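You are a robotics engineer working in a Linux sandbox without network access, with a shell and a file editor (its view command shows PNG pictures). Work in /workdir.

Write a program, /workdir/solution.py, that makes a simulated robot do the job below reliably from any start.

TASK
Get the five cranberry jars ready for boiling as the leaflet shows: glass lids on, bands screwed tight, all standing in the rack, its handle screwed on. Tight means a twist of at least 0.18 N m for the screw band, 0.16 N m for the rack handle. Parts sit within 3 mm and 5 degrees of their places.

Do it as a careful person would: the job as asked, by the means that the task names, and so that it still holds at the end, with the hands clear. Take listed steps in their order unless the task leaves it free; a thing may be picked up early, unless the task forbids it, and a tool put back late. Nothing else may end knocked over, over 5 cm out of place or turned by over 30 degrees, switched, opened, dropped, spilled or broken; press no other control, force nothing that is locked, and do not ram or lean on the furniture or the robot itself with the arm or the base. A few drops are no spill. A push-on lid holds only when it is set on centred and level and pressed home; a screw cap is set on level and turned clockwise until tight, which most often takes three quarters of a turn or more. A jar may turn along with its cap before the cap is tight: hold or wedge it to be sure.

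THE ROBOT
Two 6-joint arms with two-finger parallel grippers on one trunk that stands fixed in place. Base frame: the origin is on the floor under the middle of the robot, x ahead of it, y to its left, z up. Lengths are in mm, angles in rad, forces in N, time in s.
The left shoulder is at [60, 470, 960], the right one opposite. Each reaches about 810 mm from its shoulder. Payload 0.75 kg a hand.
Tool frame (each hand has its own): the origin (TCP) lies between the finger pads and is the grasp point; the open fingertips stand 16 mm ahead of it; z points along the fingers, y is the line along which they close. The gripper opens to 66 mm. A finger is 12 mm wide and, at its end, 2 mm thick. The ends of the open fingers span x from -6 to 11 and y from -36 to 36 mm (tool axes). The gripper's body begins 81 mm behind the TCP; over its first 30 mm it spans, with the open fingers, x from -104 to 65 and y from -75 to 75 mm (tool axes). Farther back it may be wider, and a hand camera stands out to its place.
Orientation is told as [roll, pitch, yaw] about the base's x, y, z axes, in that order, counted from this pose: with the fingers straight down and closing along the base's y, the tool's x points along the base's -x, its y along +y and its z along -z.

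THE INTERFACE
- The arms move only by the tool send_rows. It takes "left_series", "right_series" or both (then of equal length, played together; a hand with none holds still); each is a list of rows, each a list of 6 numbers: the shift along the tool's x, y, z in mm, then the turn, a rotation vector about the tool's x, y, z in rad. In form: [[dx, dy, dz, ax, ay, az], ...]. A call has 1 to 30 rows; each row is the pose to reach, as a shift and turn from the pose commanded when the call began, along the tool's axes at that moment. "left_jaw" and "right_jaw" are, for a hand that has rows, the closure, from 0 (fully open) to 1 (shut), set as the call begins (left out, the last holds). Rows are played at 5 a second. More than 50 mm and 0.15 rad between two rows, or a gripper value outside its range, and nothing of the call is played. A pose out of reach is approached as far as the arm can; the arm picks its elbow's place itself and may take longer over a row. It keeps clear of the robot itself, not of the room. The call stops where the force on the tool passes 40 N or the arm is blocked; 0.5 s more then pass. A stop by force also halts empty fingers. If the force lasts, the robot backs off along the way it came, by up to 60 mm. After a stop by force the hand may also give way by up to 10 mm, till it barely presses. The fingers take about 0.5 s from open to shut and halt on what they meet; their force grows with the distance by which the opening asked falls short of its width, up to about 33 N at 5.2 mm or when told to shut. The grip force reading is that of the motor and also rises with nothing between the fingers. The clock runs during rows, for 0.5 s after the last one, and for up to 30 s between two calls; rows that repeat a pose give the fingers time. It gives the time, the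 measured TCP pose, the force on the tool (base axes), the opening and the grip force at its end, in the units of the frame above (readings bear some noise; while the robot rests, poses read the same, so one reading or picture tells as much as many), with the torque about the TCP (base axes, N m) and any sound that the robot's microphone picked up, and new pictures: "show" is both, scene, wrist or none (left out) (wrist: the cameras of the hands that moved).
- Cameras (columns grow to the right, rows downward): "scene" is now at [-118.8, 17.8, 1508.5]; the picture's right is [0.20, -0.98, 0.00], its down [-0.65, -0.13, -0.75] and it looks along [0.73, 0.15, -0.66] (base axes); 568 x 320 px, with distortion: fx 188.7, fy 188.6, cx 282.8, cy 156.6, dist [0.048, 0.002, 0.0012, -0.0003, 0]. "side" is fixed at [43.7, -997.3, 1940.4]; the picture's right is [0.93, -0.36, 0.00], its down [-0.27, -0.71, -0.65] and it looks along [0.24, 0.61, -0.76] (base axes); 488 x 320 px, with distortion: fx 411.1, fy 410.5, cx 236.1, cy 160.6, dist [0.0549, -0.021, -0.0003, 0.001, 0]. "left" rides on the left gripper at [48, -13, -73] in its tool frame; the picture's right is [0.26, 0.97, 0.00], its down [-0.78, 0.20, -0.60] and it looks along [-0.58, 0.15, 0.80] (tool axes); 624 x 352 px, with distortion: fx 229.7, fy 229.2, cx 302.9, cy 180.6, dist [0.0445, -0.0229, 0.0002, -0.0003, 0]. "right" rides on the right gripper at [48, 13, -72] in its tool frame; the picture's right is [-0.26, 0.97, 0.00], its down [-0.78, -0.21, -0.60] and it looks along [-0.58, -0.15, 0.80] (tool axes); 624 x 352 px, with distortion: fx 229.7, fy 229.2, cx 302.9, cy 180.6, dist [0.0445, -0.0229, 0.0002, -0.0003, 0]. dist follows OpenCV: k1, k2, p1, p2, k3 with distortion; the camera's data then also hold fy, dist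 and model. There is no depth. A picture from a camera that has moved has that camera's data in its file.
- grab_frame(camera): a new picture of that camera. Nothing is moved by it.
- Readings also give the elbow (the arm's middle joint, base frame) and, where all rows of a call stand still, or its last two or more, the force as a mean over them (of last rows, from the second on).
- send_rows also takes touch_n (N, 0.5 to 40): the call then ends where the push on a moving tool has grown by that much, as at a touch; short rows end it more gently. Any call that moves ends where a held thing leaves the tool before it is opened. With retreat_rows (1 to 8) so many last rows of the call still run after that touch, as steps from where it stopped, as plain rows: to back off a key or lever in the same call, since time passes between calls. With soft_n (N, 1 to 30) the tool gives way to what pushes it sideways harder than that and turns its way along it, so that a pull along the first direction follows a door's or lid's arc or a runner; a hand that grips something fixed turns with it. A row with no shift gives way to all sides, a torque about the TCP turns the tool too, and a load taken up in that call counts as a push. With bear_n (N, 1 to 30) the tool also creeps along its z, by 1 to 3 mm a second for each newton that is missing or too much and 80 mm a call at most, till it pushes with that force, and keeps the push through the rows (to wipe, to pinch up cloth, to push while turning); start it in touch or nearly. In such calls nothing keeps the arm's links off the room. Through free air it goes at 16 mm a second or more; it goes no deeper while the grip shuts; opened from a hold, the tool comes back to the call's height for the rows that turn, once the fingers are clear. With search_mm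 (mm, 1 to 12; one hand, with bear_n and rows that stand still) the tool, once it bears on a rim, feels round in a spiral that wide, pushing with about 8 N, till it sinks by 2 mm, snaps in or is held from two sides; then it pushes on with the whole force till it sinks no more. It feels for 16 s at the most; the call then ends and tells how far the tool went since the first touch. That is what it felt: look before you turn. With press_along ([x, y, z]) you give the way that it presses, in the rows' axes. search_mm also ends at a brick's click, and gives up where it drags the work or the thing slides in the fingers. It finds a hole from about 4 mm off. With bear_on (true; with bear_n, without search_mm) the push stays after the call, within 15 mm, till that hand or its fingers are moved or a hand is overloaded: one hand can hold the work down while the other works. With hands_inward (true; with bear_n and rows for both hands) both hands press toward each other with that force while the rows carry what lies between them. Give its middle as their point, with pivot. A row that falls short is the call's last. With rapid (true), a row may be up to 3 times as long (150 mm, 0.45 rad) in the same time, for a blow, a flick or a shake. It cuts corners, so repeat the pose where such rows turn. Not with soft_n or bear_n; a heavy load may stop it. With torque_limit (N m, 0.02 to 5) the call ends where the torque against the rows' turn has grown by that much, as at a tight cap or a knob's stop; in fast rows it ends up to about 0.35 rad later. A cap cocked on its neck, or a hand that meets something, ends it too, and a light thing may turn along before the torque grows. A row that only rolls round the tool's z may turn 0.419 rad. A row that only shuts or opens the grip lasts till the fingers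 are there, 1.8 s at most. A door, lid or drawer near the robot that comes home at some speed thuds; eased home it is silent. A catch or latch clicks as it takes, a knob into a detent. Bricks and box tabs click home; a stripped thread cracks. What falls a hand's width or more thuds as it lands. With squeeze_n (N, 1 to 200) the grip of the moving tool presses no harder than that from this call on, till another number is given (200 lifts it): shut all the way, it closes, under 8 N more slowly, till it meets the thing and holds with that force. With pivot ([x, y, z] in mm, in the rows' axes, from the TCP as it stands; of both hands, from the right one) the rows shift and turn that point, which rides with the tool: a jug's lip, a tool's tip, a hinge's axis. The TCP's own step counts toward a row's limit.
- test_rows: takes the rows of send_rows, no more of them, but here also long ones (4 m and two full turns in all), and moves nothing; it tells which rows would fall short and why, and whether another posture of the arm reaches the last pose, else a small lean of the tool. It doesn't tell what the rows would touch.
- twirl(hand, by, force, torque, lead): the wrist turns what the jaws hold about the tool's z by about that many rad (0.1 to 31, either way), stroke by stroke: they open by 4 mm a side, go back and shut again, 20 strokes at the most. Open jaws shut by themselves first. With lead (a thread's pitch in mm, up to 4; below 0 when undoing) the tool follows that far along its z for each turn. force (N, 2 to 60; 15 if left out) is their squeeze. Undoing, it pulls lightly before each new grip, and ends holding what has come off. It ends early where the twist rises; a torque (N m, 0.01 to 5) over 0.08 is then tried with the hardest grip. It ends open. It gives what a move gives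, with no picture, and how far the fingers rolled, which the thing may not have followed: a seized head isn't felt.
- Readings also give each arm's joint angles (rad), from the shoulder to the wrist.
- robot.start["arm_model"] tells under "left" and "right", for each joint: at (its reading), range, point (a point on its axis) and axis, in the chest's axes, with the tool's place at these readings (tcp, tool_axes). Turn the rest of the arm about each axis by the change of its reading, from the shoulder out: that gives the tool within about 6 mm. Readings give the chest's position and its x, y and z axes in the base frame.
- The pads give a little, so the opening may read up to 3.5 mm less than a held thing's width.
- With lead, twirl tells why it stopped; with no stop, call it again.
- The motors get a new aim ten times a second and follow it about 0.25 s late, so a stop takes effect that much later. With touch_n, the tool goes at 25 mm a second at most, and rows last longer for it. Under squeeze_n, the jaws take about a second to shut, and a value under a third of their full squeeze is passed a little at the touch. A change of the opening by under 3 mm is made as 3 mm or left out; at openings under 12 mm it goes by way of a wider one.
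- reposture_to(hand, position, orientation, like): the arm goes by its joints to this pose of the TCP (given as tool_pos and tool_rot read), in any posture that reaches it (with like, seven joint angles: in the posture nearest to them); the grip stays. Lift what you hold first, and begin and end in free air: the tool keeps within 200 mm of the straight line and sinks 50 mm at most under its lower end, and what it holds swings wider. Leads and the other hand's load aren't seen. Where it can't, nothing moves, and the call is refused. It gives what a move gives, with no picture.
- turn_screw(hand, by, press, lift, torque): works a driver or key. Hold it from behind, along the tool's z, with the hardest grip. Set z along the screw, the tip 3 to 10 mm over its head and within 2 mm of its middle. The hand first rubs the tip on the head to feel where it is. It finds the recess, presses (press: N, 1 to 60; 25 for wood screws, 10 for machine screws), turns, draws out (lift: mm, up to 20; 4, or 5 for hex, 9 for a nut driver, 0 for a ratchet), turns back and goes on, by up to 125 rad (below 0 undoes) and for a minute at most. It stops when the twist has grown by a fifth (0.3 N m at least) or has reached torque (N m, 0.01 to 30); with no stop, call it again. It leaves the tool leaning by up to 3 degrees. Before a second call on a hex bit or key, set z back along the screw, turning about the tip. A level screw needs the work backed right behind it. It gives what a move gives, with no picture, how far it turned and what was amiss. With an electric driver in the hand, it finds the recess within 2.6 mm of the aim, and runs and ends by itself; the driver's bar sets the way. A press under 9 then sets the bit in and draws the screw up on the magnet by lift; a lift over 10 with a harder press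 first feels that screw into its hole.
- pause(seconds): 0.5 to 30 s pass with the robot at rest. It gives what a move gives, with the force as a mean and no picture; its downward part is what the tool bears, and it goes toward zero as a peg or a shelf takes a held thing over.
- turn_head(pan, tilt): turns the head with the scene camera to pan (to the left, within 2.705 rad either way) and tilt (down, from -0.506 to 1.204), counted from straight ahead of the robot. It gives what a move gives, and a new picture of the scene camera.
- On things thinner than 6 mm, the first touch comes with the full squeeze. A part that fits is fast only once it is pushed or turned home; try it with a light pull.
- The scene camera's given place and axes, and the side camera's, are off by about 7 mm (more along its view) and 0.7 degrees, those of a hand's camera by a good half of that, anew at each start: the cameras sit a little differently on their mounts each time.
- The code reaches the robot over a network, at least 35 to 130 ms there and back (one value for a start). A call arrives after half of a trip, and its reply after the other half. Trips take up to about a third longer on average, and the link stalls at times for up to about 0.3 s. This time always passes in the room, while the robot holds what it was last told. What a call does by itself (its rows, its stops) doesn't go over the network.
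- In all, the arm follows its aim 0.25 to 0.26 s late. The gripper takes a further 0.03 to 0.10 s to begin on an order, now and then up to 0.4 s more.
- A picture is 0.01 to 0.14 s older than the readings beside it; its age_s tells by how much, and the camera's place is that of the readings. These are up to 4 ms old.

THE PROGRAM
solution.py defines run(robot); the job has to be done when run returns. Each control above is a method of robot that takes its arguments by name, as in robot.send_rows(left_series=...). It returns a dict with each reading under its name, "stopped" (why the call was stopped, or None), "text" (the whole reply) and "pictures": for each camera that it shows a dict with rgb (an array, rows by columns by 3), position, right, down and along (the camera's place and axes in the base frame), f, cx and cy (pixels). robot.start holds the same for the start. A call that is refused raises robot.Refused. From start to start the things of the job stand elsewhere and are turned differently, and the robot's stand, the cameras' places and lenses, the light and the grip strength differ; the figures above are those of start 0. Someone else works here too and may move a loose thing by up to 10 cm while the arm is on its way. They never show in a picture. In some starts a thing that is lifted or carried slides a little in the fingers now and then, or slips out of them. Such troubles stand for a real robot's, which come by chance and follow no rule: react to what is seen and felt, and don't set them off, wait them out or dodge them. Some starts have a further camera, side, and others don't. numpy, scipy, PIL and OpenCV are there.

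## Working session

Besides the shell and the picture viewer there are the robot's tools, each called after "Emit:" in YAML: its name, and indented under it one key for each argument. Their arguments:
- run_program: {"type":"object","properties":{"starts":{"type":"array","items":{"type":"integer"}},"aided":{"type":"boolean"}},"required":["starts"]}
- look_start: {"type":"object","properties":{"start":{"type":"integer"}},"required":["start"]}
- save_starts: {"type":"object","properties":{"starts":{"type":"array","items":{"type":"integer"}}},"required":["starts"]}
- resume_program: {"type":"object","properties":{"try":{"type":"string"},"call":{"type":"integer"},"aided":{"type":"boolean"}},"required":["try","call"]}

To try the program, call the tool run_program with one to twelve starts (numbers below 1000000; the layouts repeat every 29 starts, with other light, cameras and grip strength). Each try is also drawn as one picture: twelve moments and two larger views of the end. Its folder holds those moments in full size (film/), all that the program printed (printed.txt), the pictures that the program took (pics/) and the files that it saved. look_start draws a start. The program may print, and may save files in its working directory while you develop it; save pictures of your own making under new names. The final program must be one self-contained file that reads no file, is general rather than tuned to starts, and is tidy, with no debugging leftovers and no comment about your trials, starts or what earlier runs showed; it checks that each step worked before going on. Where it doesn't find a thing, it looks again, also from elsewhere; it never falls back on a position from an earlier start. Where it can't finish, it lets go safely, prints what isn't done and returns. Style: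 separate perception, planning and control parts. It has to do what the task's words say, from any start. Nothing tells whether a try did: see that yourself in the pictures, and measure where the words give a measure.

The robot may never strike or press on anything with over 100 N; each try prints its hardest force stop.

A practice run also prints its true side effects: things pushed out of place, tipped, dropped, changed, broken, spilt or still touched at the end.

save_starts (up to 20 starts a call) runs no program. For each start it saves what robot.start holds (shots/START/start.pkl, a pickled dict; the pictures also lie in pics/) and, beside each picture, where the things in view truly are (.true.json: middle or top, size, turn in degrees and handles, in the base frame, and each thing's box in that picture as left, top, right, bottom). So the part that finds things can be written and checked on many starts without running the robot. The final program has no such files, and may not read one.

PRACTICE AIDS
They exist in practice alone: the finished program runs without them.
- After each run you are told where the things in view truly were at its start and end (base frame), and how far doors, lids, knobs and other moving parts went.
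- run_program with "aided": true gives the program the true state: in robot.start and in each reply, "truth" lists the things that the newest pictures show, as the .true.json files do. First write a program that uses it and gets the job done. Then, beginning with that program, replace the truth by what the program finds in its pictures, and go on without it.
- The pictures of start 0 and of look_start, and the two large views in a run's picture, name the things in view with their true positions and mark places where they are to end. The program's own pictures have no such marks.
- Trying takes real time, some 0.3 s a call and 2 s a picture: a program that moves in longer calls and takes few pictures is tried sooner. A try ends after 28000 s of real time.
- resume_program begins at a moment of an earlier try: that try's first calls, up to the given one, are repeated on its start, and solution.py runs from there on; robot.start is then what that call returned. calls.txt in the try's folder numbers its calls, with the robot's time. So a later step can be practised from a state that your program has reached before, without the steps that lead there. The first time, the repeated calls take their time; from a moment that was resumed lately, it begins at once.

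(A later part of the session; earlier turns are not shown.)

```bash
cd /workdir && cat src/a_head.py src/b_model.py src/c_see.py
```

```text
"""Get five cranberry jars ready for boiling.

In the leaflet's order: the rack is drawn within reach, the jars go into its wells, then come the
glass lids, the screw bands and the handle. The file has four parts: the model of robot and
things, perception, planning and control. Lengths are in mm, angles in rad, in the base frame.
"""
from collections import namedtuple
from dataclasses import dataclass, field, replace

import cv2
import numpy as np
from scipy import ndimage
from scipy.optimize import least_squares
from scipy.spatial.transform import Rotation

# ======================================================================================
# Model: the robot and the things
# ======================================================================================

X, Y, UP = np.eye(3)
FLAT = np.array([1.0, 1.0, 0.0])
SIDES = ("left", "right")
OUTWARD = {"left": 1.0, "right": -1.0}  # sign of y on each arm's side
SHOULDER = {side: np.array([60.0, 470.0 * OUTWARD[side], 960.0]) for side in SIDES}
UPPER_ARM = np.array([60.0, 0.0, 300.0])
FOREARM, HAND = 300.0, 200.0
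FINGERTIP = np.array([3.8, 0.0, 15.2])  # midway between the fingertips, in the tool frame

TABLE, TRAY = 745.0, 751.0  # heights of the table top and of the trays' floors
WORKSPACE = (np.array([175.0, -560.0]), np.array([680.0, 640.0]))

# A round thing: its size, the circles that show as edges (radius, height over the foot, which
# part of the circle shows) and the walls that show as silhouettes (radius, from, to).
Shape = namedtuple("Shape", "name radius height rings walls")
JAR = Shape("jar", 27.0, 68.0,
            ((24.4, 68.0, "far"), (21.3, 68.0, "near"), (24.3, 54.0, "facing"),
             (21.5, 54.0, "far"), (27.0, 46.0, "facing"), (26.3, 2.0, "facing")),
            ((27.0, 4.0, 45.0),))
LID = Shape("lid", 24.7, 12.0, ((24.7, 12.0, "all"), (24.3, 7.3, "facing")), ())
BAND = Shape("band", 28.3, 19.5, ((28.3, 19.5, "all"), (18.5, 19.4, "all"), (28.1, 0.0, "facing")),
             ((28.2, 2.0, 18.0),))
WELL = Shape("well", 30.3, 21.0, ((30.3, 20.7, "all"), (28.0, 4.5, "far"), (30.0, 3.5, "facing")), ())
RACK = Shape("rack", 104.0, 21.0, ((104.0, 3.5, "all"), (11.0, 3.5, "facing")), ())
HANDLE = Shape("handle", 16.7, 124.0,
               ((9.0, 0.0, "bottom"), (9.0, 20.0, "top"), (16.5, 100.5, "bottom"), (16.0, 123.0, "top")),
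               ((9.0, 1.0, 19.0), (4.0, 24.0, 96.0), (16.7, 103.0, 120.0)))
KNOB = 112.0  # from the mouth of the handle's socket to the middle of its knob
WELL_CIRCLE = 71.5  # distance of the wells from the rack's stud

# What is uppermost in a well at each stage of the work, and its foot's height over the rack's.
EMPTY, FILLED, COVERED, BANDED, TIGHT = range(5)
STAGES = ((WELL, 0.0), (JAR, 4.0), (LID, 66.0), (BAND, 66.0), (BAND, 61.0))


@dataclass(eq=False)
class Thing:
    """A thing as it was last seen. The handle's foot is the mouth of its socket."""
    shape: Shape
    foot: np.ndarray
    axis: np.ndarray = field(default_factory=UP.copy)
    yaw: float = 0.0
    stages: tuple = (EMPTY,) * 5  # of the rack's wells
    match: float = 0.0  # the share of its outline that the pictures confirmed

    def at(self, height):
        return self.foot + height * self.axis

    def part(self, well, stage=None):
        """Of the rack: the uppermost part in a well, now or at a given stage."""
        shape, height = STAGES[self.stages[well] if stage is None else stage]
        out = heading(self.yaw + 0.4 * np.pi * well)
        return Thing(shape, self.at(height) + WELL_CIRCLE * (out - self.axis * (out @ self.axis)), self.axis)

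    def jars(self, but=None):
        """Of the rack: the jars that stand in it."""
        return [self.part(well, FILLED) for well in range(5) if self.stages[well] != EMPTY and well != but]

    def in_frame(self, position, axes):
        return replace(self, foot=(self.foot - position) @ axes, axis=self.axis @ axes)

    def from_frame(self, position, axes):
        return replace(self, foot=position + axes @ self.foot, axis=axes @ self.axis)


def unit(vector):
    return vector / (np.linalg.norm(vector, axis=-1, keepdims=True) + 1e-12)


def turn(rotation_vector):
    return Rotation.from_rotvec(rotation_vector).as_matrix()


def turn_of(matrix):
    return Rotation.from_matrix(matrix).as_rotvec()


def heading(angle):
    return np.array([np.cos(angle), np.sin(angle), 0.0])


def bearing(vector):
    return float(np.arctan2(vector[1], vector[0]))


def gap(a, b):
    """Distance between two points, seen from above."""
    return float(np.hypot(a[0] - b[0], a[1] - b[1]))


def wrap(angle, period=2 * np.pi):
    return (angle + period / 2) % period - period / 2


def fingers_down(yaw, lean=0.0, toward=0.0):
    """Tool axes for fingers that point down, leaning by `lean` to the compass angle `toward`."""
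    return turn(-lean * heading(toward + np.pi / 2)) @ turn(yaw * UP) @ np.diag([-1.0, 1.0, -1.0])


def chain(side, joints):
    """TCP, tool axes, and a point on each joint's axis with its direction."""
    spin = -OUTWARD[side]
    local = np.array([spin * UP, Y, Y, spin * UP, Y, spin * UP])
    frames = [np.eye(3)]
    for step in turn(local * np.asarray(joints)[:, None]):
        frames.append(frames[-1] @ step)
    elbow = SHOULDER[side] + frames[2] @ UPPER_ARM
    wrist = elbow + FOREARM * frames[3][:, 2]
    points = np.array([SHOULDER[side], SHOULDER[side], elbow, wrist, wrist, wrist])
    axes = np.array([frame @ axis for frame, axis in zip(frames, local)])
    return wrist + HAND * frames[6][:, 2], frames[6], points, axes


def forward(side, joints):
    return chain(side, joints)[:2]


def jacobian(side, joints, point):
    """How a point that rides with the tool moves with each joint (3 x 6)."""
    _, _, points, axes = chain(side, joints)
    return np.cross(axes, point - points).T


def inverse(side, position, axes):
    """Joint angles for a tool pose; the arm is stretched toward a pose that is out of reach."""
    spin, upper = -OUTWARD[side], np.linalg.norm(UPPER_ARM)
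    wrist = position - HAND * axes[:, 2] - SHOULDER[side]
    span = min(np.linalg.norm(wrist), upper + FOREARM - 0.5)
    crank = np.arctan2(UPPER_ARM[0], UPPER_ARM[2])
    lift = (np.arctan2(np.hypot(wrist[0], wrist[1]), wrist[2]) - crank
            - np.arccos((upper ** 2 + span ** 2 - FOREARM ** 2) / (2 * upper * span)))
    elbow = np.pi + crank - np.arccos((upper ** 2 + FOREARM ** 2 - span ** 2) / (2 * upper * FOREARM))
    rest = (turn(bearing(wrist) * UP) @ turn((lift + elbow) * Y)).T @ axes
    return np.array([spin * bearing(wrist), lift, elbow, spin * np.arctan2(rest[1, 2], rest[0, 2]),
                     np.arccos(np.clip(rest[2, 2], -1, 1)), spin * np.arctan2(rest[2, 1], -rest[2, 0])])


def read_pose(reply, side):
    axes = Rotation.from_euler("xyz", reply[side + "_tool_rot"]).as_matrix() @ fingers_down(0.0)
    return np.array(reply[side + "_tool_pos"], float), axes


def read_joints(reply, side):
    """The motors' angles, taken from the tool's pose where they agree, as that has more digits."""
    coarse = np.delete(np.array(reply[side + "_joint angles"], float), 2)
    fine = coarse + wrap(inverse(side, *read_pose(reply, side)) - coarse)
    return fine if np.abs(fine - coarse).max() < 0.01 else coarse


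# ======================================================================================
# Perception: pictures, edges and the fitting of outlines
# ======================================================================================

class Camera:
    """A pinhole camera with lens distortion. The columns of `axes` are right, down and along."""

    def __init__(self, lens, position, axes):
        self.matrix, self.distortion = self.lens = lens
        self.position, self.axes = position, axes

    def project(self, points):
        local = (points - self.position) @ self.axes
        x, y = np.moveaxis(local[..., :2] / np.maximum(local[..., 2:], 1e-3), -1, 0)
        k1, k2, p1, p2, k3 = self.distortion
        r2 = np.minimum(x * x + y * y, 3.2)
        radial = 1 + r2 * (k1 + r2 * (k2 + r2 * k3))
        bent = np.stack([x * radial + 2 * p1 * x * y + p2 * (r2 + 2 * x * x),
                         y * radial + 2 * p2 * x * y + p1 * (r2 + 2 * y * y)], -1)
        return bent * np.diag(self.matrix)[:2] + self.matrix[:2, 2]

    def rays(self, pixels):
        flat = cv2.undistortPoints(np.reshape(pixels, (-1, 1, 2)).astype(float), *self.lens)
        return np.c_[flat.reshape(-1, 2), np.ones(len(flat))] @ self.axes.T

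    def hit(self, rays, height):
        """Where rays meet a level plane."""
        return self.position + rays * ((height - self.position[2]) / np.minimum(rays[..., 2:], -1e-3))


class Calibration:
    """What is known of one arm: its camera's place on the hand and the errors of its joints."""

    def __init__(self, side, start):
        picture = start["pictures"][side]
        position, axes = read_pose(start, side)
        u, _, vt = np.linalg.svd(np.array([picture["right"], picture["down"], picture["along"]]).T)
        matrix = np.array([[picture["f"], 0, picture["cx"]],
                           [0, picture.get("fy", picture["f"]), picture["cy"]], [0, 0, 1.0]])
        lens = matrix, np.array(picture.get("dist", np.zeros(5)), float)
        self.side = side
        self.mount = Camera(lens, axes.T @ (picture["position"] - position), axes.T @ u @ vt)
        self.offsets = np.zeros(6)

    def camera(self, joints):
        position, axes = forward(self.side, joints + self.offsets)
        return Camera(self.mount.lens, position + axes @ self.mount.position, axes @ self.mount.axes)


def sample(image, pixels):
    """Interpolated values of an image at any array of pixels."""
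    flat = np.asarray(pixels, np.float32).reshape(-1, 2)
    padded = np.concatenate([flat, np.zeros((1024 - len(flat) % 1024, 2), np.float32)])
    values = cv2.remap(image, padded.reshape(-1, 1024, 2), None, cv2.INTER_LINEAR)
    return values.reshape(len(padded), -1)[:len(flat)].reshape(*pixels.shape[:-1], values[0, 0].size)


def finger_lines(opening):
    """The straight edges of both fingers that a hand camera sees: tip, inner and outer edge."""
    half = opening / 2
    lines = np.array([[[7.2, half, 15.2], [0.5, half, 15.2]],
                      [[-1.9, half, 12.7], [-23.5, half + 5.7, -50.0]],
                      [[9.12, half + 1.32, 13.2], [17.1, half + 17.0, -25.0]]])
    return lines, lines * [1, -1, 1]


class View:
    """A hand camera's picture with its colour gradients and the arm's state when it was taken."""

    def __init__(self, calibration, reply):
        side = calibration.side
        self.calibration = calibration
        self.joints, self.opening = read_joints(reply, side), reply[side + "_grip_width"]
        self.colour = cv2.GaussianBlur(reply["pictures"][side]["rgb"].astype(np.float32), (0, 0), 0.8)
        noise = 2 * np.sqrt(cv2.GaussianBlur(self.colour.mean(2), (0, 0), 6) + 4)[..., None]
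        self.gx = cv2.Sobel(self.colour, -1, 1, 0, scale=1 / 8) / noise
        self.gy = cv2.Sobel(self.colour, -1, 0, 1, scale=1 / 8) / noise
        xx, yy, xy = ((a * b).sum(2) for a, b in ((self.gx,) * 2, (self.gy,) * 2, (self.gx, self.gy)))
        self.strength = np.sqrt(xx + yy)
        self.grain = {0: np.dstack([xx - yy, 2 * xy]) / (xx + yy + 0.35 ** 2)[..., None]}
        self.free = self.unmasked()

    @property
    def camera(self):
        return self.calibration.camera(self.joints)

    @property
    def tool(self):
        return forward(self.calibration.side, self.joints + self.calibration.offsets)

    def unmasked(self):
        """The pixels that the fingers leave free."""
        free = np.zeros(self.strength.shape, np.uint8)
        free[3:-3, 3:-3] = 1
        for _, inner, outer in finger_lines(self.opening):
            (a, b), (c, d) = (self.calibration.mount.project(line) for line in (inner, outer))
            b, d = a + 4 * (b - a), c + 6 * (d - c)
            finger = [np.array([c, a, b, [d[0], b[1]], d]).astype(np.int32)]
            cv2.fillPoly(free, finger, 0)
            cv2.polylines(free, finger, True, 0, 7)
        return free

    def shows(self, points, camera=None, blocks=()):
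        """Which points are in the picture, and hidden neither by the fingers nor by `blocks`."""
        camera = camera or self.camera
        ahead = unit(points - camera.position) @ camera.axes[:, 2] > 0.5
        seen = ahead & (sample(self.free, camera.project(points))[:, 0] > 0)
        for thing in blocks:
            seen[seen] = ~hidden_by(thing, points[seen], camera.position)
        return seen

    def agreement(self, pixels, normals, blur=0):
        """From -1 to 1: how far the picture has an edge with that normal at each pixel."""
        if blur not in self.grain:
            self.grain[blur] = cv2.GaussianBlur(self.grain[0], (0, 0), blur)
        grain, (nx, ny) = sample(self.grain[blur], pixels), np.moveaxis(normals, -1, 0)
        return grain[..., 0] * (nx * nx - ny * ny) + grain[..., 1] * 2 * nx * ny

    def nearest_edges(self, pixels, normals, reach):
        """For each pixel the way along its normal to the best edge nearby, and that edge's weight."""
        steps = np.arange(-reach - 0.5, reach + 0.6, 0.5)
        probes = pixels[:, None] + steps[:, None] * normals[:, None]
        gx, gy = sample(self.gx, probes), sample(self.gy, probes)
        nx, ny = normals.T[:, :, None, None]
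        across = np.linalg.norm(gx * nx + gy * ny, axis=-1)
        along = np.linalg.norm(gx * ny - gy * nx, axis=-1)[:, 1:-1]
        before, here, after = across[:, :-2], across[:, 1:-1], across[:, 2:]
        peaks = (here >= before) & (here > after) & (here > 1.5 * along)
        weights = peaks * here ** 2 / (here ** 2 + 0.3 ** 2)
        ways = steps[1:-1] + peaks * 0.25 * (before - after) / np.minimum(before - 2 * here + after, -1e-6)
        best = np.arange(len(pixels)), np.argmax(weights * np.sqrt(here) * np.exp(-(ways / reach) ** 2), 1)
        return ways[best], weights[best]

    def edge_rays(self):
        """Rays through the edge pixels, rays one pixel farther along each edge, and weights."""
        angle = 0.5 * np.arctan2(self.grain[0][..., 1], self.grain[0][..., 0])
        slopes = [(500 * np.minimum(self.strength, 30) * part(angle)).astype(np.int16) for part in (np.cos, np.sin)]
        rows, columns = np.nonzero(cv2.Canny(*slopes, 80, 120, L2gradient=True) * self.free)
        pixels, angle = np.c_[columns, rows].astype(float), angle[rows, columns]
        onward = pixels + np.c_[-np.sin(angle), np.cos(angle)]
        weights = np.linalg.norm(self.grain[0][rows, columns], axis=1)
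        return self.camera.rays(pixels), self.camera.rays(onward), weights


def hidden_by(thing, points, eye):
    """Which points an upright thing hides from the eye."""
    sight = eye - points
    low, high = (np.clip((thing.foot[2] + z - points[:, 2]) / sight[:, 2], 0, 1) for z in (0, thing.shape.height))
    closest = ((thing.foot - points) * sight) @ FLAT / (sight ** 2 @ FLAT + 1e-9)
    passing = (points + np.clip(closest, low, high)[:, None] * sight - thing.foot) * FLAT
    return (np.linalg.norm(passing, axis=1) < thing.shape.radius + 1.5) & (high > low)


def unhidden(piece, blocks, eye):
    points, directions = piece
    seen = ~np.any([hidden_by(thing, points, eye) for thing in blocks] + [np.zeros(len(points), bool)], axis=0)
    return points[seen], directions[seen]


def line_points(a, b, spacing):
    count = int(np.linalg.norm(b - a) / spacing) + 2
    return np.linspace(a, b, count), np.tile(unit(b - a), (count, 1))


def outline(thing, eye, spacing=3.5):
    """Points on the edges that a thing shows to the eye, and the edges' directions there."""
    offset = eye - thing.foot
    aside = offset - thing.axis * (offset @ thing.axis)
    front, distance = unit(aside), np.linalg.norm(aside) + 1e-9
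    flank = np.cross(thing.axis, front)
    pieces = []
    for radius, height, part in thing.shape.rings:
        if part in ("top", "bottom"):
            part = "all" if (offset @ thing.axis > height) == (part == "top") else "facing"
        angle = np.linspace(-np.pi, np.pi, int(2 * np.pi * radius / spacing), endpoint=False)[:, None]
        low, high = {"all": (-1, 1), "near": (0, 1), "far": (-1, 0), "facing": (radius / distance, 1)}[part]
        angle = angle[(np.cos(angle[:, 0]) >= low) & (np.cos(angle[:, 0]) <= high)]
        pieces.append((thing.at(height) + radius * (np.cos(angle) * front + np.sin(angle) * flank),
                       np.cos(angle) * flank - np.sin(angle) * front))
    for radius, low, high in thing.shape.walls:
        if distance > 1.3 * radius:
            slant = distance / np.linalg.norm(eye - thing.at(low))
            for angle in np.arccos(radius / distance) * np.array([-1, 1]):
                out = radius * (np.cos(angle) * front + np.sin(angle) * flank)
                pieces.append(line_points(thing.at(low) + out, thing.at(high) + out, spacing / slant))
    if thing.shape is RACK:
        pieces = [unhidden(piece, thing.jars(), eye) for piece in pieces]
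        pieces += [unhidden(outline(thing.part(well), eye, spacing), thing.jars(but=well), eye) for well in range(5)]
    return tuple(np.vstack(part) for part in zip(*pieces))


class Sighting:
    """The edge points that one view should show, and how they move there with a rigid motion."""

    def __init__(self, view, camera, points, directions, share=1.0):
        self.view, self.camera, self.points, self.share = view, camera, points, share
        tangents = unit(camera.project(points + 0.2 * directions) - camera.project(points))
        self.normals = np.c_[tangents[:, 1], -tangents[:, 0]]

    def pixels(self, motion, centre):
        return self.camera.project((self.points - centre) @ turn(motion[3:]).T + centre + motion[:3])

    def linearised(self, motion, centre, modes):
        pixels = self.pixels(motion, centre)
        return pixels, np.stack([self.pixels(motion + 0.01 * mode, centre) - pixels for mode in modes], -1) / 0.01


def search(sightings, centre, modes, blurs, tries):
    """The best weights of the modes for laying the outline on the edges, by random search."""
    random = np.random.default_rng(0)
    models = [sighting.linearised(np.zeros(6), centre, modes) for sighting in sightings]
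    trials = random.normal(size=(tries, len(modes)))
    trials[0] = 0
    for blur in np.repeat(blurs, 2):
        scores = sum(sighting.view.agreement(pixels + np.moveaxis(slopes @ trials.T, -1, 0), sighting.normals, blur).sum(1)
                     for sighting, (pixels, slopes) in zip(sightings, models))
        best = trials[np.argsort(-scores * np.exp(-0.01 * (trials ** 2).sum(1)))[:tries // 20]]
        a, b, c = best[random.integers(len(best), size=(3, tries))]
        trials = a + 0.6 * (b - c) * random.random((tries, 1)) + 0.03 * blur * random.normal(size=a.shape)
        trials[:len(best)] = best
    return trials[0]


def align(sightings, centre, modes, blurs=(), tries=300):
    """The motion (shift, and turn about the centre) that lays outlines on the pictures' edges.

    Each row of `modes` is one standard deviation of that motion. Also gives the share of the
    outline that then lies on an edge.
    """
    weights = search(sightings, centre, modes, blurs, tries) if len(blurs) else np.zeros(len(modes))
    for reach in (3, 2, 1.5):
        rows = []
        for sighting in sightings:
            pixels, slopes = sighting.linearised(weights @ modes, centre, modes)
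            rows.append((np.einsum("pc,pck->pk", sighting.normals, slopes),
                         *sighting.view.nearest_edges(pixels, sighting.normals, reach)))
        slopes, ways, trust = (np.concatenate(part) for part in zip(*rows))
        step = np.zeros(len(modes))
        for scale in (reach, reach / 2, 0.8):
            pull = slopes.T * trust / (1 + ((ways - slopes @ step) / scale) ** 2) ** 2 / 1.5 ** 2
            step = np.linalg.solve(pull @ slopes + np.eye(len(modes)), pull @ ways - weights)
        weights = weights + step
    return weights @ modes, float(np.mean(trust * (np.abs(ways - slopes @ step) < 0.8)))


def spread(shift, tilt=0.0, yaw=0.0):
    """Modes of motion along and about the frame's axes."""
    sizes = np.r_[shift, tilt, tilt, yaw]
    return np.diag(sizes)[sizes > 0]


def sightings_of(views, thing, blocks=(), in_hand=False):
    """What each view should show of a thing. With `in_hand` it is given in the tool frame."""
    sightings = []
    for view in views:
        camera = view.calibration.mount if in_hand else view.camera
        points, directions = outline(thing, camera.position)
        seen = view.shows(points, camera, blocks)
        if seen.sum() > 5:
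            sightings.append(Sighting(view, camera, points[seen], directions[seen], seen.mean()))
    return sightings


def track(views, thing, modes, blurs=(3, 1.5), blocks=(), in_hand=False, least=0.3):
    """The thing as the views show it, starting from where it is expected.

    None if no view shows the share `least` of its outline.
    """
    for stage in (blurs, ()) if len(blurs) else ((),):
        sightings = sightings_of(views, thing, blocks, in_hand)
        if all(sighting.share < least for sighting in sightings):
            return None
        centre = thing.at(thing.shape.height)
        motion, match = align(sightings, centre, modes, stage)
        axis = turn(motion[3:]) @ thing.axis
        foot = centre + motion[:3] - thing.shape.height * axis
        thing = replace(thing, foot=foot, axis=axis, yaw=thing.yaw + motion[5], match=match)
        modes = modes * 0.7
    return thing


def calibrate_mount(calibration, views):
    """Find the camera's true place on the hand from the fingers' edges."""
    mount, sightings = calibration.mount, []
    for view in views:
        pieces = [line_points(*line, 1.2) for finger in finger_lines(view.opening) for line in finger]
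        sightings.append(Sighting(view, mount, *(np.vstack(part) for part in zip(*pieces))))
    modes = spread([4.0, 4.0, 4.0], 0.004, 0.004)
    motion, match = align(sightings, mount.position, modes, (8, 5, 3, 2, 1), tries=2000)
    back = turn(motion[3:]).T
    calibration.mount = Camera(mount.lens, mount.position - back @ motion[:3], back @ mount.axes)
    return match
```

```bash
cd /workdir && cat src/d_find.py src/e_world.py
```

```text
# ======================================================================================
# Perception: finding things, and the errors of the joints
# ======================================================================================

CELL = 2.0  # size of a cell in the maps of the workspace
JOINT_ERROR = np.array([0.015, 0.01, 0.012, 0.035, 0.02, 0.04])  # typical lasting errors of the readings
JOINT_SCATTER = np.array([0.001, 0.001, 0.001, 0.002, 0.002, 0.002])  # and what differs from pose to pose
MAP_SIZE = tuple(((WORKSPACE[1] - WORKSPACE[0]) / CELL).astype(int))


def vote_map(camera, edges, shape, height, blur=3.0):
    """For each cell, about the share of a shape's circles that shows with its foot there."""
    rays, onward, weights = edges
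    votes, length = np.zeros(np.prod(MAP_SIZE)), 0.0
    for radius, z, part in shape.rings:
        points = camera.hit(rays, height + z)
        steps = camera.hit(onward, height + z) - points
        worth = weights * np.minimum(np.linalg.norm(steps, axis=1), 5.0)
        across = np.cross(unit(steps), UP)
        for outward in (across, -across):
            centres = points - radius * outward
            near = ((camera.position - centres) * outward).sum(1) > 0
            cells = np.round((centres[:, :2] - WORKSPACE[0]) / CELL).astype(int)
            valid = ((cells >= 0) & (cells < MAP_SIZE)).all(1) & ((part == "all") | (near != (part == "far")))
            votes += np.bincount(np.ravel_multi_index(cells[valid].T, MAP_SIZE), worth[valid], len(votes))
        length += np.pi * radius * (2 if part == "all" else 1)
    return ndimage.gaussian_filter(votes.reshape(MAP_SIZE), blur / CELL) * 2 * np.pi * (blur / CELL) ** 2 / length


def peaks(scores, least, most):
    """The cells that score best within their surroundings, best first."""
    cells = np.argwhere((scores == ndimage.maximum_filter(scores, 15)) & (scores > least))
    return cells[np.argsort(-scores[tuple(cells.T)])[:most]]


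def cell_point(cell, height):
    return np.r_[WORKSPACE[0] + CELL * cell, height]


def surface_colours(view, thing, rings, camera=None):
    """The colours that a view shows along circles on a thing (given like a shape's rings)."""
    camera = camera or view.camera
    points = outline(Thing(Shape("probe", 0, 0, rings, ()), thing.foot, thing.axis), camera.position, 2.5)[0]
    return sample(view.colour, camera.project(points[view.shows(points, camera)]))


def looks_right(view, thing, camera=None):
    """Whether outline and colours are those of that kind of thing."""
    if thing is None:
        return False
    shape = thing.shape
    if shape is RACK:
        return thing.match > 0.35
    if shape is JAR:
        rings = ((27.0, 17.0, "facing"), (27.0, 38.0, "facing"), (8.0, 54.0, "all"), (16.0, 54.0, "all"))
        red, green, blue = surface_colours(view, thing, rings, camera).T
        cranberry = (red - green > 0.25 * (red + green + 10)) & (blue > 0.8 * green)
        return thing.match > 0.36 and cranberry.sum() > 0.1 * len(red) + 3
    middle, rim = (surface_colours(view, thing, [(radius, shape.height, "all") for radius in radii], camera).mean(1)
                   for radii in ((5.0, 10.0, 15.0), (shape.radius - 4.5,)))
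    if min(len(middle), len(rim)) < 8:
        return False
    if shape is BAND:
        return thing.match > 0.66 and np.median(middle) < 0.75 * np.median(rim)
    level = np.median(middle)
    return thing.match > 0.5 and level > 110 and np.percentile(np.abs(np.r_[middle, rim] - level), 80) < 0.07 * level


def detect(view, shapes, looseness=1.0):
    """All things of these shapes that one view shows standing on the table or the trays."""
    camera, edges, found = view.camera, view.edge_rays(), []
    for shape in shapes:
        for cell in peaks(vote_map(camera, edges, shape, TRAY), 0.17 if shape is JAR else 0.3, 10):
            fit = track([view], Thing(shape, cell_point(cell, TRAY)), spread([3, 3, 6 * looseness], 0.025 * looseness),
                        blurs=(2,), least=0.5)
            if looks_right(view, fit):
                found.append(fit)
    found.sort(key=lambda thing: -thing.match)
    return [thing for i, thing in enumerate(found) if all(gap(thing.foot, other.foot) > 30 for other in found[:i])]


def find_rack(view, stages, looseness=1.0, blocks=()):
    """The rack, where a rim shows together with what its five wells hold; else None."""
    camera, edges = view.camera, view.edge_rays()
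    votes = {stage: np.minimum(vote_map(camera, edges, STAGES[stage][0], TABLE + STAGES[stage][1], 4.0), 0.5)
             for stage in set(stages)}
    racks = [Thing(RACK, np.zeros(3), yaw=yaw, stages=stages)
             for yaw in np.arange(0, np.pi * (2 if len(votes) > 1 else 0.4), 0.07)]
    scores = np.array([sum(np.roll(votes[stage], -np.round(rack.part(well).foot[:2] / CELL).astype(int), (0, 1))
                           for well, stage in enumerate(stages)) for rack in racks])
    fits = [track([view], replace(racks[scores[:, cell[0], cell[1]].argmax()], foot=cell_point(cell, TABLE)),
                  spread([4, 4, 8 * looseness], 0.03 * looseness, 0.05), blocks=blocks, least=0.5)
            for cell in peaks(scores.max(0) + vote_map(camera, edges, RACK, TABLE, 5.0), 0.6, 2)]
    return max((fit for fit in fits if looks_right(view, fit)), key=lambda fit: fit.match, default=None)


def blackness(colours):
    brightest = colours.max(-1)
    return np.clip((130 - brightest) / 70, 0, 1) * np.clip(2.5 - 7 * np.ptp(colours, axis=-1) / (brightest + 25), 0, 1)


def black_spots(views, height, blocks):
    """Places at a height that the views show black."""
    cells = np.indices(MAP_SIZE)[:, ::2, ::2]
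    points = np.c_[WORKSPACE[0] + CELL * cells.reshape(2, -1).T, np.full(cells[0].size, height)]
    black, count = np.zeros(len(points)), np.full(len(points), 0.7)
    for view in views:
        seen = view.shows(points, blocks=blocks)
        black[seen] += blackness(sample(view.colour, view.camera.project(points[seen])))
        count += seen
    scores = ndimage.gaussian_filter((black / count).reshape(cells[0].shape), 3.5 / CELL)
    return [cell_point(2 * cell, height) for cell in peaks(scores, 0.2, 4)]


def rod_contrast(views, knobs, axes, blocks):
    """From 0 to 1 for each pose of the handle: how its rod stands out from what is on both sides."""
    rods = knobs[:, None] - np.linspace(18, 88, 15)[:, None] * axes[:, None]
    total, count = 0.0, 10.0
    for view in views:
        camera = view.camera
        aside = unit(np.cross(axes[:, None], rods - camera.position))
        seen = view.shows(rods.reshape(-1, 3), camera, blocks).reshape(rods.shape[:2])
        seen &= np.abs(unit(rods - camera.position) @ axes[:, :, None])[..., 0] < 0.93
        left, *rod, right = (sample(view.colour, camera.project(rods + step * aside)) for step in (-8, -1.5, 1.5, 8))
        ridge = np.linalg.norm(np.array(rod) - (left + right) / 2, axis=-1).max(0) - np.linalg.norm(left - right, axis=-1)
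        total, count = total + (np.clip(ridge / 35, 0, 1) * seen).sum(1), count + seen.sum(1)
    return total / count


def find_handle(views, others):
    """The handle, standing on its peg or lying: a black knob from which a rod leads to a socket."""
    lying = [unit(heading(angle) + 0.07 * UP) for angle in np.arange(0, 2 * np.pi, 0.05)]
    shifts, fits = np.linspace(-6, 6, 5), []
    for height, poses in ((TRAY + KNOB, [(x * X + y * Y, UP) for x in shifts for y in shifts]),
                          (TRAY + HANDLE.radius, [(step * np.cross(axis, UP), axis) for axis in lying for step in shifts])):
        steps, axes = np.array(poses).transpose(1, 0, 2)
        for spot in black_spots(views, height, others):
            contrast = rod_contrast(views, spot + steps, axes, others)
            best = contrast.argmax()
            guess = Thing(HANDLE, spot + steps[best] - KNOB * axes[best], axes[best])
            fit = track(views, guess, spread([3, 3, 2], 0.03, 0.03), blocks=others, least=0.6)
            if fit is not None and fit.match > 0.3 and contrast[best] > 0.3:
                fits.append(fit)
    return max(fits, key=lambda fit: fit.match, default=None)


Fix = namedtuple("Fix", "view shape height local")  # a thing's top: its true height, and where a camera saw it


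def fixes_of(view, thing):
    camera = view.camera
    parts, floor = ([thing.part(well) for well in range(5)], TABLE) if thing.shape is RACK else ([thing], TRAY)
    return [Fix(view, part.shape, floor + part.shape.height, (part.at(part.shape.height) - camera.position) @ camera.axes)
            for part in parts]


def calibrate_joints(calibrations, fixes):
    """Find the joints' errors for which all views agree on where things are, and on their heights.

    Gives the number of pairs of sightings that then agree.
    """
    views = list(dict.fromkeys(fix.view for fix in fixes))
    owner = np.array([views.index(fix.view) for fix in fixes])
    kinds = np.array([fix.shape.name for fix in fixes])
    first, second = np.nonzero((kinds[:, None] == kinds) & (owner[:, None] < owner))
    spreads = np.r_[JOINT_ERROR, JOINT_ERROR, np.tile(JOINT_SCATTER, len(views))]
    errors = np.zeros((2 + len(views), 6))  # of both arms, then what each single view adds
    for width in np.repeat((22, 14, 8, 5, 3), 3):
        points, slopes, depths = [], np.zeros((len(fixes), 3, *errors.shape)), []
        for i, fix in enumerate(fixes):
            calibration, own = fix.view.calibration, 2 + owner[i]
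            arm, joints = SIDES.index(calibration.side), fix.view.joints + errors[own]
            camera = calibration.camera(joints)
            ray = camera.axes @ fix.local
            point = camera.hit(ray, fix.height)
            motion = jacobian(calibration.side, joints + calibration.offsets, point)
            motion[:2] -= np.outer(ray[:2] / ray[2], motion[2])
            slopes[i, :, arm] = slopes[i, :, own] = motion
            points.append([point[0], point[1], camera.position[2] + ray[2] - fix.height])
            depths.append([-ray[2], np.linalg.norm(ray)])
        points, slopes, (drop, distance) = np.array(points), slopes.reshape(len(fixes), 3, -1), np.array(depths).T
        noise = 0.3 + 0.0015 * distance ** 2 / drop
        apart, variance = (points[first] - points[second])[:, :2], noise[first] ** 2 + noise[second] ** 2
        alike = np.exp(-(apart ** 2).sum(1) / (2 * (width ** 2 + 2 * variance)))
        company = np.bincount(np.r_[first, second], np.r_[alike, alike], len(fixes))
        weights = np.r_[np.repeat(2 * alike / (variance + 0.1 * width ** 2) / (1 + company[first]), 2),
                        1 / ((0.025 * drop) ** 2 + points[:, 2] ** 2)]
        rows = np.vstack([(slopes[first] - slopes[second])[:, :2].reshape(-1, errors.size), slopes[:, 2]])
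        pull = rows.T * weights
        errors -= np.linalg.solve(pull @ rows + np.diag(spreads ** -2.0),
                                  pull @ np.r_[apart.ravel(), points[:, 2]] + errors.ravel() / spreads ** 2).reshape(-1, 6)
        for calibration, offsets in zip(calibrations, errors):
            calibration.offsets = offsets.copy()
    return int((alike > 0.5).sum())


class World:
    """What is known of the things: the loose parts, the handle, and the rack with its contents."""

    def __init__(self):
        self.loose, self.handle, self.rack = [], None, None

    def survey(self, views):
        """Calibrate both arms on these views, and take in the things on which several agree."""
        fixes = [fix for view in views for thing in detect(view, (JAR, LID, BAND)) + [find_rack(view, (EMPTY,) * 5)]
                 if thing is not None for fix in fixes_of(view, thing)]
        calibrations = {view.calibration.side: view.calibration for view in views}
        calibrate_joints([calibrations[side] for side in SIDES], fixes)
        places = [fix.view.camera.hit(fix.view.camera.axes @ fix.local, fix.height) for fix in fixes]
        groups = [(fix.shape, [there for other, there in zip(fixes, places) if other.shape is fix.shape and gap(here, there) < 8])
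                  for fix, here in zip(fixes, places) if fix.shape is not WELL]
        for shape, group in sorted(groups, key=lambda entry: -len(entry[1])):
            foot = np.mean(group, axis=0) * FLAT + TRAY * UP
            if len(group) > 1 and all(gap(foot, thing.foot) > 35 for thing in self.loose):
                self.loose.append(Thing(shape, foot))
        racks = [find_rack(view, (EMPTY,) * 5, 0.3) for view in views if any(fix.view is view and fix.shape is WELL for fix in fixes)]
        self.rack = max((rack for rack in racks if rack is not None), key=lambda rack: rack.match, default=None)
        self.seek_handle(views)

    def seek_handle(self, views):
        self.handle = find_handle(views, self.loose + (self.rack.jars() if self.rack else []))
        return self.handle

    def notice(self, view):
        """Take in the loose parts that a view shows from near by."""
        for thing in detect(view, (JAR, LID, BAND), 0.6):
            in_rack = self.rack is not None and gap(thing.foot, self.rack.foot) < RACK.radius
            if not in_rack and np.linalg.norm(thing.foot - view.camera.position) < 420:
                known = [other for other in self.loose if gap(other.foot, thing.foot) < 35]
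                if not known:
                    self.loose.append(Thing(thing.shape, thing.foot * FLAT + TRAY * UP))
                elif known[0].shape is thing.shape and gap(known[0].foot, thing.foot) > 8:
                    known[0].foot = thing.foot * FLAT + TRAY * UP

    def measure(self, view, thing):
        """A loose part as a close view shows it, standing on tray or table; None if it is gone."""
        blocks = [other for other in self.loose if other is not thing and other.shape is JAR]
        fit = track([view], thing, spread([4, 4, 4], 0.015), blocks=blocks, least=0.4)
        if not looks_right(view, fit):
            return None
        floor = min((TABLE, TRAY), key=lambda height: abs(height - fit.foot[2]))
        if abs(fit.foot[2] - floor) > 5:
            return fit
        top = view.camera.hit(fit.at(thing.shape.height) - view.camera.position, floor + thing.shape.height)
        return track([view], Thing(thing.shape, top - thing.shape.height * UP), spread([1, 1, 0]), (), blocks)

    def follow_rack(self, view, blocks=()):
        """Update the rack's place from a view; False if the view does not show it."""
        expected = replace(self.rack, foot=self.rack.foot * FLAT + TABLE * UP, axis=UP)
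        fit = track([view], expected, spread([3, 3, 1.5], 0.006, 0.03), blocks=blocks, least=0.25)
        if not looks_right(view, fit):
            fit = find_rack(view, self.rack.stages, 0.3, blocks)
        self.rack = fit or self.rack
        return fit is not None

    def advance(self, well, stage):
        self.rack.stages = self.rack.stages[:well] + (stage,) + self.rack.stages[well + 1:]

    def obstacles(self, but=None):
        """Upright cylinders (x, y, radius, top) round all things but one, or all but one well."""
        things = [thing for thing in self.loose if thing is not but]
        if self.rack is not None:
            things += [self.rack.part(well) for well in range(5) if well != but]
        cylinders = [[*thing.foot[:2], max(thing.shape.radius, 27), thing.foot[2] + thing.shape.height] for thing in things]
        if self.handle is not None and self.handle is not but:
            cylinders += [[*self.handle.at(z)[:2], radius, self.handle.at(z)[2] + radius]
                          for z, radius in ((10, 12), (35, 10), (55, 10), (80, 10), (KNOB, 19))]
        return np.array(cylinders).reshape(-1, 4)

    def measure_part(self, view, well, stage, modes, blocks=()):
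        """The uppermost part that a well holds at a stage, as a view shows it; None if it does not."""
        fit = track([view], self.rack.part(well, stage), modes, (2,), self.rack.jars(but=well) + list(blocks), least=0.4)
        return fit if looks_right(view, fit) else None


def measure_held(views, held):
    """A thing in the hand as the views show it. The pads keep it in their middle, but it may slide and pivot."""
    modes = np.diag([2.5, 0.5, 2.0, 0.012, 0.04, 0.0])[:5]
    fit = track(views, held, modes, in_hand=True, least=0.25)
    return fit if fit is not None and fit.match > 0.3 else held


def sits_right(part, nominal):
    """Whether a part that was seen stands level in its place."""
    return (part is not None and gap(part.foot, nominal.foot) < 4.5 and abs(part.foot[2] - nominal.foot[2]) < 3.5
            and part.axis @ nominal.axis > np.cos(0.07))
```

```bash
cd /workdir && cat src/f_plan.py src/g_arm.py
```

```text
# ======================================================================================
# Planning: grasps, places and ways
# ======================================================================================

REACH = 588.0  # from shoulder to wrist, with the elbow still bent
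ROLL_LIMIT = 2.95
OPEN = 66.0
STAND_OFF = 48.0  # how far behind a grasp the hand stops to look
RACK_PLACE = np.array([300.0, 0.0, TABLE])  # where both hands reach the wells with upright fingers
HANDOVER = np.array([330.0, -30.0, 960.0])

# How a thing is held: the fingertips' height over its foot, and the opening that the jaws then read.
Grip = namedtuple("Grip", "height width")
GRIPS = {JAR: Grip(38.0, 53.1), LID: Grip(7.5, 47.1), BAND: Grip(6.0, 54.2), RACK: Grip(9.0, 21.0),
         HANDLE: Grip(105.0, 32.2)}
ROD_GRIP = Grip(50.0, 4.6)
ON_AXIS = FINGERTIP * [0.25, 1, 1]  # where the fingers hold what the wrist is to turn


def azimuth(side, point):
    return bearing(point - SHOULDER[side])


def nearer_side(point):
    return "left" if point[1] >= 0 else "right"


def parking(side):
    position = np.array([290.0, 440.0 * OUTWARD[side], 1020.0])
    return position, fingers_down(azimuth(side, position))


def lookouts(side):
    """Poses from which a hand camera sees its half of the table, with the wrist turned in many ways."""
    edge = 520.0 if side == "left" else 400.0
    poses = []
    for x, y, z, lean, yaw in ((540, edge, 975, 0, -1.6), (410, 210, 980, 0, 0.2), (420, 40, 950, 0, -0.1),
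                               (380, 0, 980, 0.15, 0.9), (390, edge - 230, 1010, 0, 0.7)):
        position = np.array([x, y * OUTWARD[side], z], float)
        toward = azimuth(side, position)
        poses.append((position, fingers_down(toward + yaw * OUTWARD[side], lean, toward)))
    return poses


def view_of(side, point, height=190.0, yaw=0.0):
    """A pose from which the hand camera looks down on a point, past the open fingers."""
    toward = azimuth(side, point)
    position = point * FLAT + (TABLE + height) * UP - 15 * heading(toward + yaw)
    return position, fingers_down(toward + yaw, lean_for(side, position, toward, 0.0), toward)


def in_reach(side, position, axes, back=STAND_OFF, reach=REACH):
    wrists = position - np.outer([HAND, HAND + back], axes[:, 2])
    return np.linalg.norm(wrists - SHOULDER[side], axis=1).max() <= reach


def lean_for(side, position, toward, back=STAND_OFF, reach=REACH):
    """The least lean of the fingers to a compass angle with which the TCP gets to a position."""
    return next((lean for lean in np.arange(0, 0.8, 0.02)
                 if in_reach(side, position, fingers_down(toward, lean, toward), back, reach)), 0.8)


def hand_points(opening):
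    """Points on the outside of the fingers, the camera and the gripper's body, in the tool frame."""
    half = opening / 2
    sections = ((15, half + 3, -2, 9), (-5, half + 10, -8, 13), (-25, half + 17, -15, 17), (-50, half + 32, -24, 24),
                (-62, 38, 30, 72), (-81, 75, -104, 65))
    return np.array([[x, y * sign, z] for z, y, back, front in sections
                     for x in np.linspace(back, front, 2 + (front - back) // 35) for sign in (-1, 0, 1) if sign or z < -60])


def held_points(held):
    """Points on the outside of a thing in the hand, in the tool frame."""
    across = unit(np.cross(held.axis, Y))
    rim = [np.cos(angle) * across + np.sin(angle) * Y for angle in np.arange(0, 2 * np.pi, np.pi / 6)]
    return np.array([held.at(height) + radius * out for radius, height, _ in held.shape.rings for out in rim])


def clearance(points, obstacles):
    """The least distance of points from the cylinders, and from the upright things behind the workspace."""
    beside = np.linalg.norm(points[:, None, :2] - obstacles[:, :2], axis=2) - obstacles[:, 2]
    behind = WORKSPACE[1][0] + 10 + 0.5 * (points[:, 2] - TABLE) - points[:, 0]
    return min(np.maximum(beside, points[:, 2:] - obstacles[:, 3]).min(initial=np.inf), behind.min())


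def easiest(side, poses, opening, obstacles):
    """Of the poses in reach, the one that best unites room for the hand with an unstrained wrist."""
    def strain(pose):
        position, axes = pose
        room = clearance(position + hand_points(opening) @ axes.T, obstacles)
        return 1.5 * max(0.0, 12 - room) + 25 * np.arccos(min(1.0, -axes[2, 2])) + 2 * abs(inverse(side, *pose)[5])

    return min((pose for pose in poses if in_reach(side, *pose, reach=REACH + 6)), key=strain, default=None)


def plan_grasp(side, thing, seat, obstacles):
    """The tool's pose for taking a standing thing such that it can also be set on `seat`."""
    height = GRIPS[thing.shape].height
    point, target = thing.at(height), seat + (height + FINGERTIP[2]) * UP
    least = lean_for(side, target, azimuth(side, seat))
    poses = []
    for yaw in azimuth(side, point) + np.linspace(-1.6, 1.6, 33):
        lean = max(least, lean_for(side, point - fingers_down(yaw) @ FINGERTIP * [1, 1, 0.8], yaw))
        axes = fingers_down(yaw, lean, yaw)
        poses.append((point + 3 * np.sin(lean) * UP - axes @ FINGERTIP, axes))
    return easiest(side, poses, OPEN, obstacles)


def plan_standing_grasp(side, handle):
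    """The tool's pose for taking the standing handle by its knob, as upright as can be."""
    point, toward = handle.at(GRIPS[HANDLE].height), azimuth(side, handle.foot)
    axes = fingers_down(toward, lean_for(side, point + FINGERTIP[2] * UP, toward, 20.0, REACH + 8), toward)
    return point - axes @ ON_AXIS, axes


def plan_rod_grasp(side, handle):
    """The tool's pose for taking the lying handle by its rod, with the camera over the socket."""
    point, toward = handle.at(ROD_GRIP.height) - 7.5 * UP, azimuth(side, handle.foot)
    yaw = toward + np.clip(wrap(bearing(handle.axis) - toward), -ROLL_LIMIT, ROLL_LIMIT)
    axes = fingers_down(yaw, lean_for(side, point + FINGERTIP[2] * UP, toward), toward)
    return point - axes @ FINGERTIP, axes


def choose_well(rack, stage, thing, side):
    """Jars fill the far wells first, so that none is carried over another; other parts go to the arm's side."""
    wells = [well for well in range(5) if rack.stages[well] == stage - 1]
    if stage == FILLED:
        return max(wells, key=lambda well: gap(rack.part(well).foot, thing.foot))
    return min(wells, key=lambda well: min(gap(rack.part(well).foot, thing.foot) - 1000 * (gap(rack.part(well).foot, thing.foot) < 30),
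                                           gap(rack.part(well).foot, SHOULDER[side])))


def free_spot(side, obstacles):
    """A place on the bare table, on that arm's side, that is far from all things."""
    spots = [np.array([x, y * OUTWARD[side], TABLE]) for x in (270.0, 320.0) for y in np.arange(180.0, 341.0, 40.0)]
    return max(spots, key=lambda spot: min(80.0, clearance(spot[None], obstacles)))


def upright(held, axes):
    """Tool axes near the given ones in which the held thing stands upright."""
    tilt = np.cross(axes @ held.axis, UP)
    return turn(unit(tilt) * np.arcsin(min(1.0, np.linalg.norm(tilt)))) @ axes


def plan_setting(side, held, seat, obstacles):
    """The tool's pose for setting the held thing upright on a seat."""
    turns = [upright(held, fingers_down(yaw)) for yaw in azimuth(side, seat) + np.linspace(-1.6, 1.6, 33)]
    return easiest(side, [(seat - axes @ held.foot, axes) for axes in turns], OPEN, obstacles)


def wound_back(side, point):
    """Upright tool axes from which the wrist can roll clockwise for nearly a full turn."""
    return fingers_down(azimuth(side, point) + ROLL_LIMIT - 0.08)


def plan_handover(held):
    """The left tool's pose for offering the knob of the handle that it holds by the rod."""
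    axes = fingers_down(-np.pi / 2, np.pi / 4, -np.pi / 2) @ turn(np.cross(held.axis, -X))
    return HANDOVER - axes @ held.at(KNOB), axes


def plan_knob_grasp(handle):
    """The right tool's pose for taking the offered handle by its knob, in line with its rod."""
    axes = fingers_down(np.pi / 2, np.pi / 4, np.pi / 2)
    axes = turn(np.cross(axes[:, 2], -handle.axis)) @ axes
    return handle.at(GRIPS[HANDLE].height) - axes @ ON_AXIS, axes


def joint_line(side, joints, position, axes, step, swing=0.1):
    """Joint angles along a straight way of the tool, in steps of that length and angle at most."""
    start, start_axes = forward(side, joints)
    roll = inverse(side, position, axes)[5]

    def joints_at(share):
        along = unit(start_axes[:, 2] + share * (axes[:, 2] - start_axes[:, 2]))
        across = unit(np.cross(Y, along))
        wrist = start + share * (position - start) - HAND * along - SHOULDER[side]
        wrist *= min(1.0, (REACH + 10) / np.linalg.norm(wrist))
        arm = inverse(side, SHOULDER[side] + wrist + HAND * along, np.c_[across, np.cross(along, across), along])
        return np.r_[arm[:5], joints[5] + share * (roll - joints[5])]

    count = int(np.linalg.norm(position - start) / step) + 1
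    for _ in range(6):
        path = [joints_at(share) for share in np.arange(1, count + 1) / count]
        frames = [start_axes] + [forward(side, pose)[1] for pose in path]
        widest = max(np.linalg.norm(turn_of(a.T @ b)) for a, b in zip(frames, frames[1:]))
        if widest <= swing:
            break
        count = int(count * widest / swing) + 1
    return path


def plan_way(side, joints, position, axes, points, obstacles, step):
    """Joint angles that take the tool up, across and down, with its `points` clear of all things."""
    height = -np.inf
    for pose in joint_line(side, joints, position, axes, 10.0, 0.08):
        tcp, turned = forward(side, pose)
        offsets = points @ turned.T
        near = np.linalg.norm((tcp + offsets)[:, None, :2] - obstacles[:, :2], axis=2) < obstacles[:, 2] + 12
        floor = np.where(near, obstacles[:, 3] + 15, 0).max(axis=1, initial=TRAY + 28)
        height = max(height, (floor - offsets[:, 2]).max())
    start, start_axes = forward(side, joints)
    path = [joints]
    if start[2] < height - 2:
        path += joint_line(side, joints, start * FLAT + height * UP, start_axes, 20.0)
        path += path[-1:]
    path += joint_line(side, path[-1], position * FLAT + max(height, position[2]) * UP, axes, step)
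    if position[2] < height - 2:
        path += path[-1:] + joint_line(side, path[-1], position, axes, 20.0)
    return path[1:]


def probing_pattern(spacing):
    """Offsets at which to try a part that has not sunk in, nearest first."""
    return [np.zeros(3)] * 2 + [ring * spacing * heading(angle) for ring, count in ((1, 6), (2, 10))
                                for angle in np.arange(count) * 2 * np.pi / count]


# ======================================================================================
# Control: one arm
# ======================================================================================

STIFFNESS = np.array([43.0, 265.0, 227.0, 10.0, 37.0, 10.0])  # of the joints, N m per rad
ROLL = np.eye(6)[5]
TIGHTENING = 0.25  # N m beyond the wrist's friction; the job asks for 0.18 at most


class Setback(Exception):
    """A step did not work, but may when it is begun anew."""


class Impasse(Exception):
    """The job cannot be finished."""


def sag(joints):
    """How far each joint rests from its command under the arm's weight."""
    return np.array([0.0, 0.0105 + 0.024 * np.sin(joints[1]), 0.008, 0.0, 0.001, 0.0])


def friction(joints):
    """How far friction holds each joint back behind a moving command."""
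    return np.array([0.004, 0.55 * sag(joints)[1], 0.008, 0.0025, 0.002, 0.0065])


class Arm:
    """Moves one arm by its true joint angles, making up for their errors, sag and friction."""

    def __init__(self, robot, state, side):
        self.robot, self.state, self.side = robot, state, side
        self.calibration = Calibration(side, robot.start)
        self.clockwise = -OUTWARD[side]  # the sign of the last joint's clockwise roll
        self.lag = sag(self.readings)  # readings less commands
        self.held, self.held_width = None, 0.0  # what the hand carries, in the tool frame

    @property
    def readings(self):
        return read_joints(self.state, self.side)

    @property
    def joints(self):
        return self.readings + self.calibration.offsets

    @property
    def pose(self):
        return forward(self.side, self.joints)

    @property
    def width(self):
        return self.state[self.side + "_grip_width"]

    def point(self, local):
        position, axes = self.pose
        return position + axes @ local

    def send(self, commands, opening=None, **options):
        """Play joint commands as rows of the tool. Tells why the call was stopped, if it was."""
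        position, axes = forward(self.side, self.readings - self.lag)
        poses = [forward(self.side, command) for command in commands]
        options[self.side + "_series"] = [np.r_[(p - position) @ axes, turn_of(axes.T @ r)].round(6).tolist() for p, r in poses]
        if opening is not None:
            options[self.side + "_jaw"] = 1 - opening / OPEN
        self.state.update(self.robot.send_rows(**options))
        stopped = self.state["stopped"]
        self.lag = 0.3 * sag(self.readings) if stopped else self.readings - commands[-1]
        if self.held is not None and self.width < 0.6 * self.held_width:
            name, self.held = self.held.shape.name, None
            raise Setback(f"the {name} slipped out of the fingers")
        return stopped

    def follow(self, path, haste=0.8, **options):
        """Take the joints through a path; commands lead each joint by its friction, at the rate `haste`."""
        while len(path) > 25:
            stopped, path = self.follow(path[:20], haste, opening=options.get("opening")), path[20:]
            if stopped:
                return stopped
        start = aim = self.readings
        slack, way, commands = self.lag - sag(start), np.zeros(6), []
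        for goal in np.array(path) - self.calibration.offsets:
            moving = np.abs(goal - aim) > 0.0012
            way, aim = np.where(moving, np.sign(goal - aim), way), np.where(moving, goal, aim)
            slack = slack + moving * haste * (-way * friction(goal) - slack)
            commands.append(aim - sag(goal) - slack)
        stopped = self.send(commands, **options)
        if not stopped:
            end = self.readings
            slack = np.clip(self.lag - sag(end), -friction(end), friction(end))
            self.lag = sag(end) + np.where((np.abs(end - start) > 0.002) & (way != 0), -way * friction(end), slack)
        return stopped

    def move(self, position, axes, step=12.0, swing=0.1, **options):
        return self.follow(joint_line(self.side, self.joints, position, axes, step, swing), **options)

    def shift(self, way, step=12.0):
        position, axes = self.pose
        return self.move(position + way, axes, step)

    def view_after(self, path, **options):
        """Follow a path, and take a picture with the hand's camera at its end."""
        if self.follow(path + path[-1:], show="wrist", **options):
            raise Setback("the arm was stopped on its way")
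        return View(self.calibration, self.state)

    def steer(self, local, target, free):
        """Joint angles that put a point of the hand on a target by moving only the `free` joints."""
        joints = self.joints
        for _ in range(3):
            position, axes = forward(self.side, joints)
            point = position + axes @ local
            joints[free] += np.linalg.solve(jacobian(self.side, joints, point)[:len(free), free], (target - point)[:len(free)])
        return joints

    def trim(self, local, target, tolerance, tries=3):
        """Bring a point of the hand over a target with the wrist alone, which has little friction."""
        for _ in range(tries):
            if gap(self.point(local), target) > tolerance:
                self.follow([self.steer(local, target, [3, 4])] * 2, haste=0.5)

    def sink(self, local, target, step=4.0, **options):
        """Lower a point of the hand to a target without reversing a heavy joint. Gives the height left."""
        start = self.point(local)
        count = int(np.linalg.norm(target - start) / step) + 1
        path = [self.steer(local, point, [1, 3, 4]) for point in np.linspace(start, target, count + 1)[1:]]
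        self.follow(path + path[-1:], **options)
        return self.point(local)[2] - target[2]

    def nudge(self, change, rows, **options):
        """Change the joints' commands by that much, wherever the joints then get to."""
        return self.send(self.readings - self.lag + np.linspace(0 * change, change, rows + 1)[1:], **options)

    def grip(self, opening):
        if opening > 0:
            self.held = None
        self.nudge(np.zeros(6), 2 if opening > 0 else 3, opening=opening)

    def press(self, force):
        """Push down with about that many newtons more."""
        torques = jacobian(self.side, self.joints, self.pose[0]).T @ (-force * UP) / 1000
        self.nudge(torques / STIFFNESS, 3)

    def relax(self):
        """Take all load off the joints, so that the hand stays where it is when it lets go."""
        self.nudge(self.lag - sag(self.readings), 2)

    def roll(self, angle, step, **options):
        """Roll the hand clockwise about its axis. Tells whether the torque stopped it."""
        stopped = self.nudge(self.clockwise * angle * ROLL, int(abs(angle) / step) + 1, **options)
        return bool(stopped) and "torque" in stopped

    def roll_left(self):
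        return ROLL_LIMIT - self.clockwise * self.readings[5]

    def wind_back(self):
        for share in (0.5, 1.0):
            self.roll(share * (self.roll_left() - 2 * ROLL_LIMIT + 0.05), 0.4)

    def stroke(self, force):
        """Press and turn clockwise as far as the wrist goes. Gives the angle, and whether it ended tight.

        A stop in the quick turn counts only if a slow turn from a relaxed wrist meets the full torque.
        """
        start, tight = self.roll_left(), False
        self.press(force)
        while self.roll_left() > 0.7 and not tight:
            stiff = self.roll(min(self.roll_left() - 0.5, 2.75), 0.26, torque_limit=0.8 * TIGHTENING)
            if stiff or self.state["stopped"] or self.state[self.side + "_wrist_torque"][2] > 0.3:
                self.relax()
                self.press(force)
                tight = self.roll(min(self.roll_left(), 0.6), 0.05, torque_limit=TIGHTENING)
        self.relax()
        return start - self.roll_left(), tight
```

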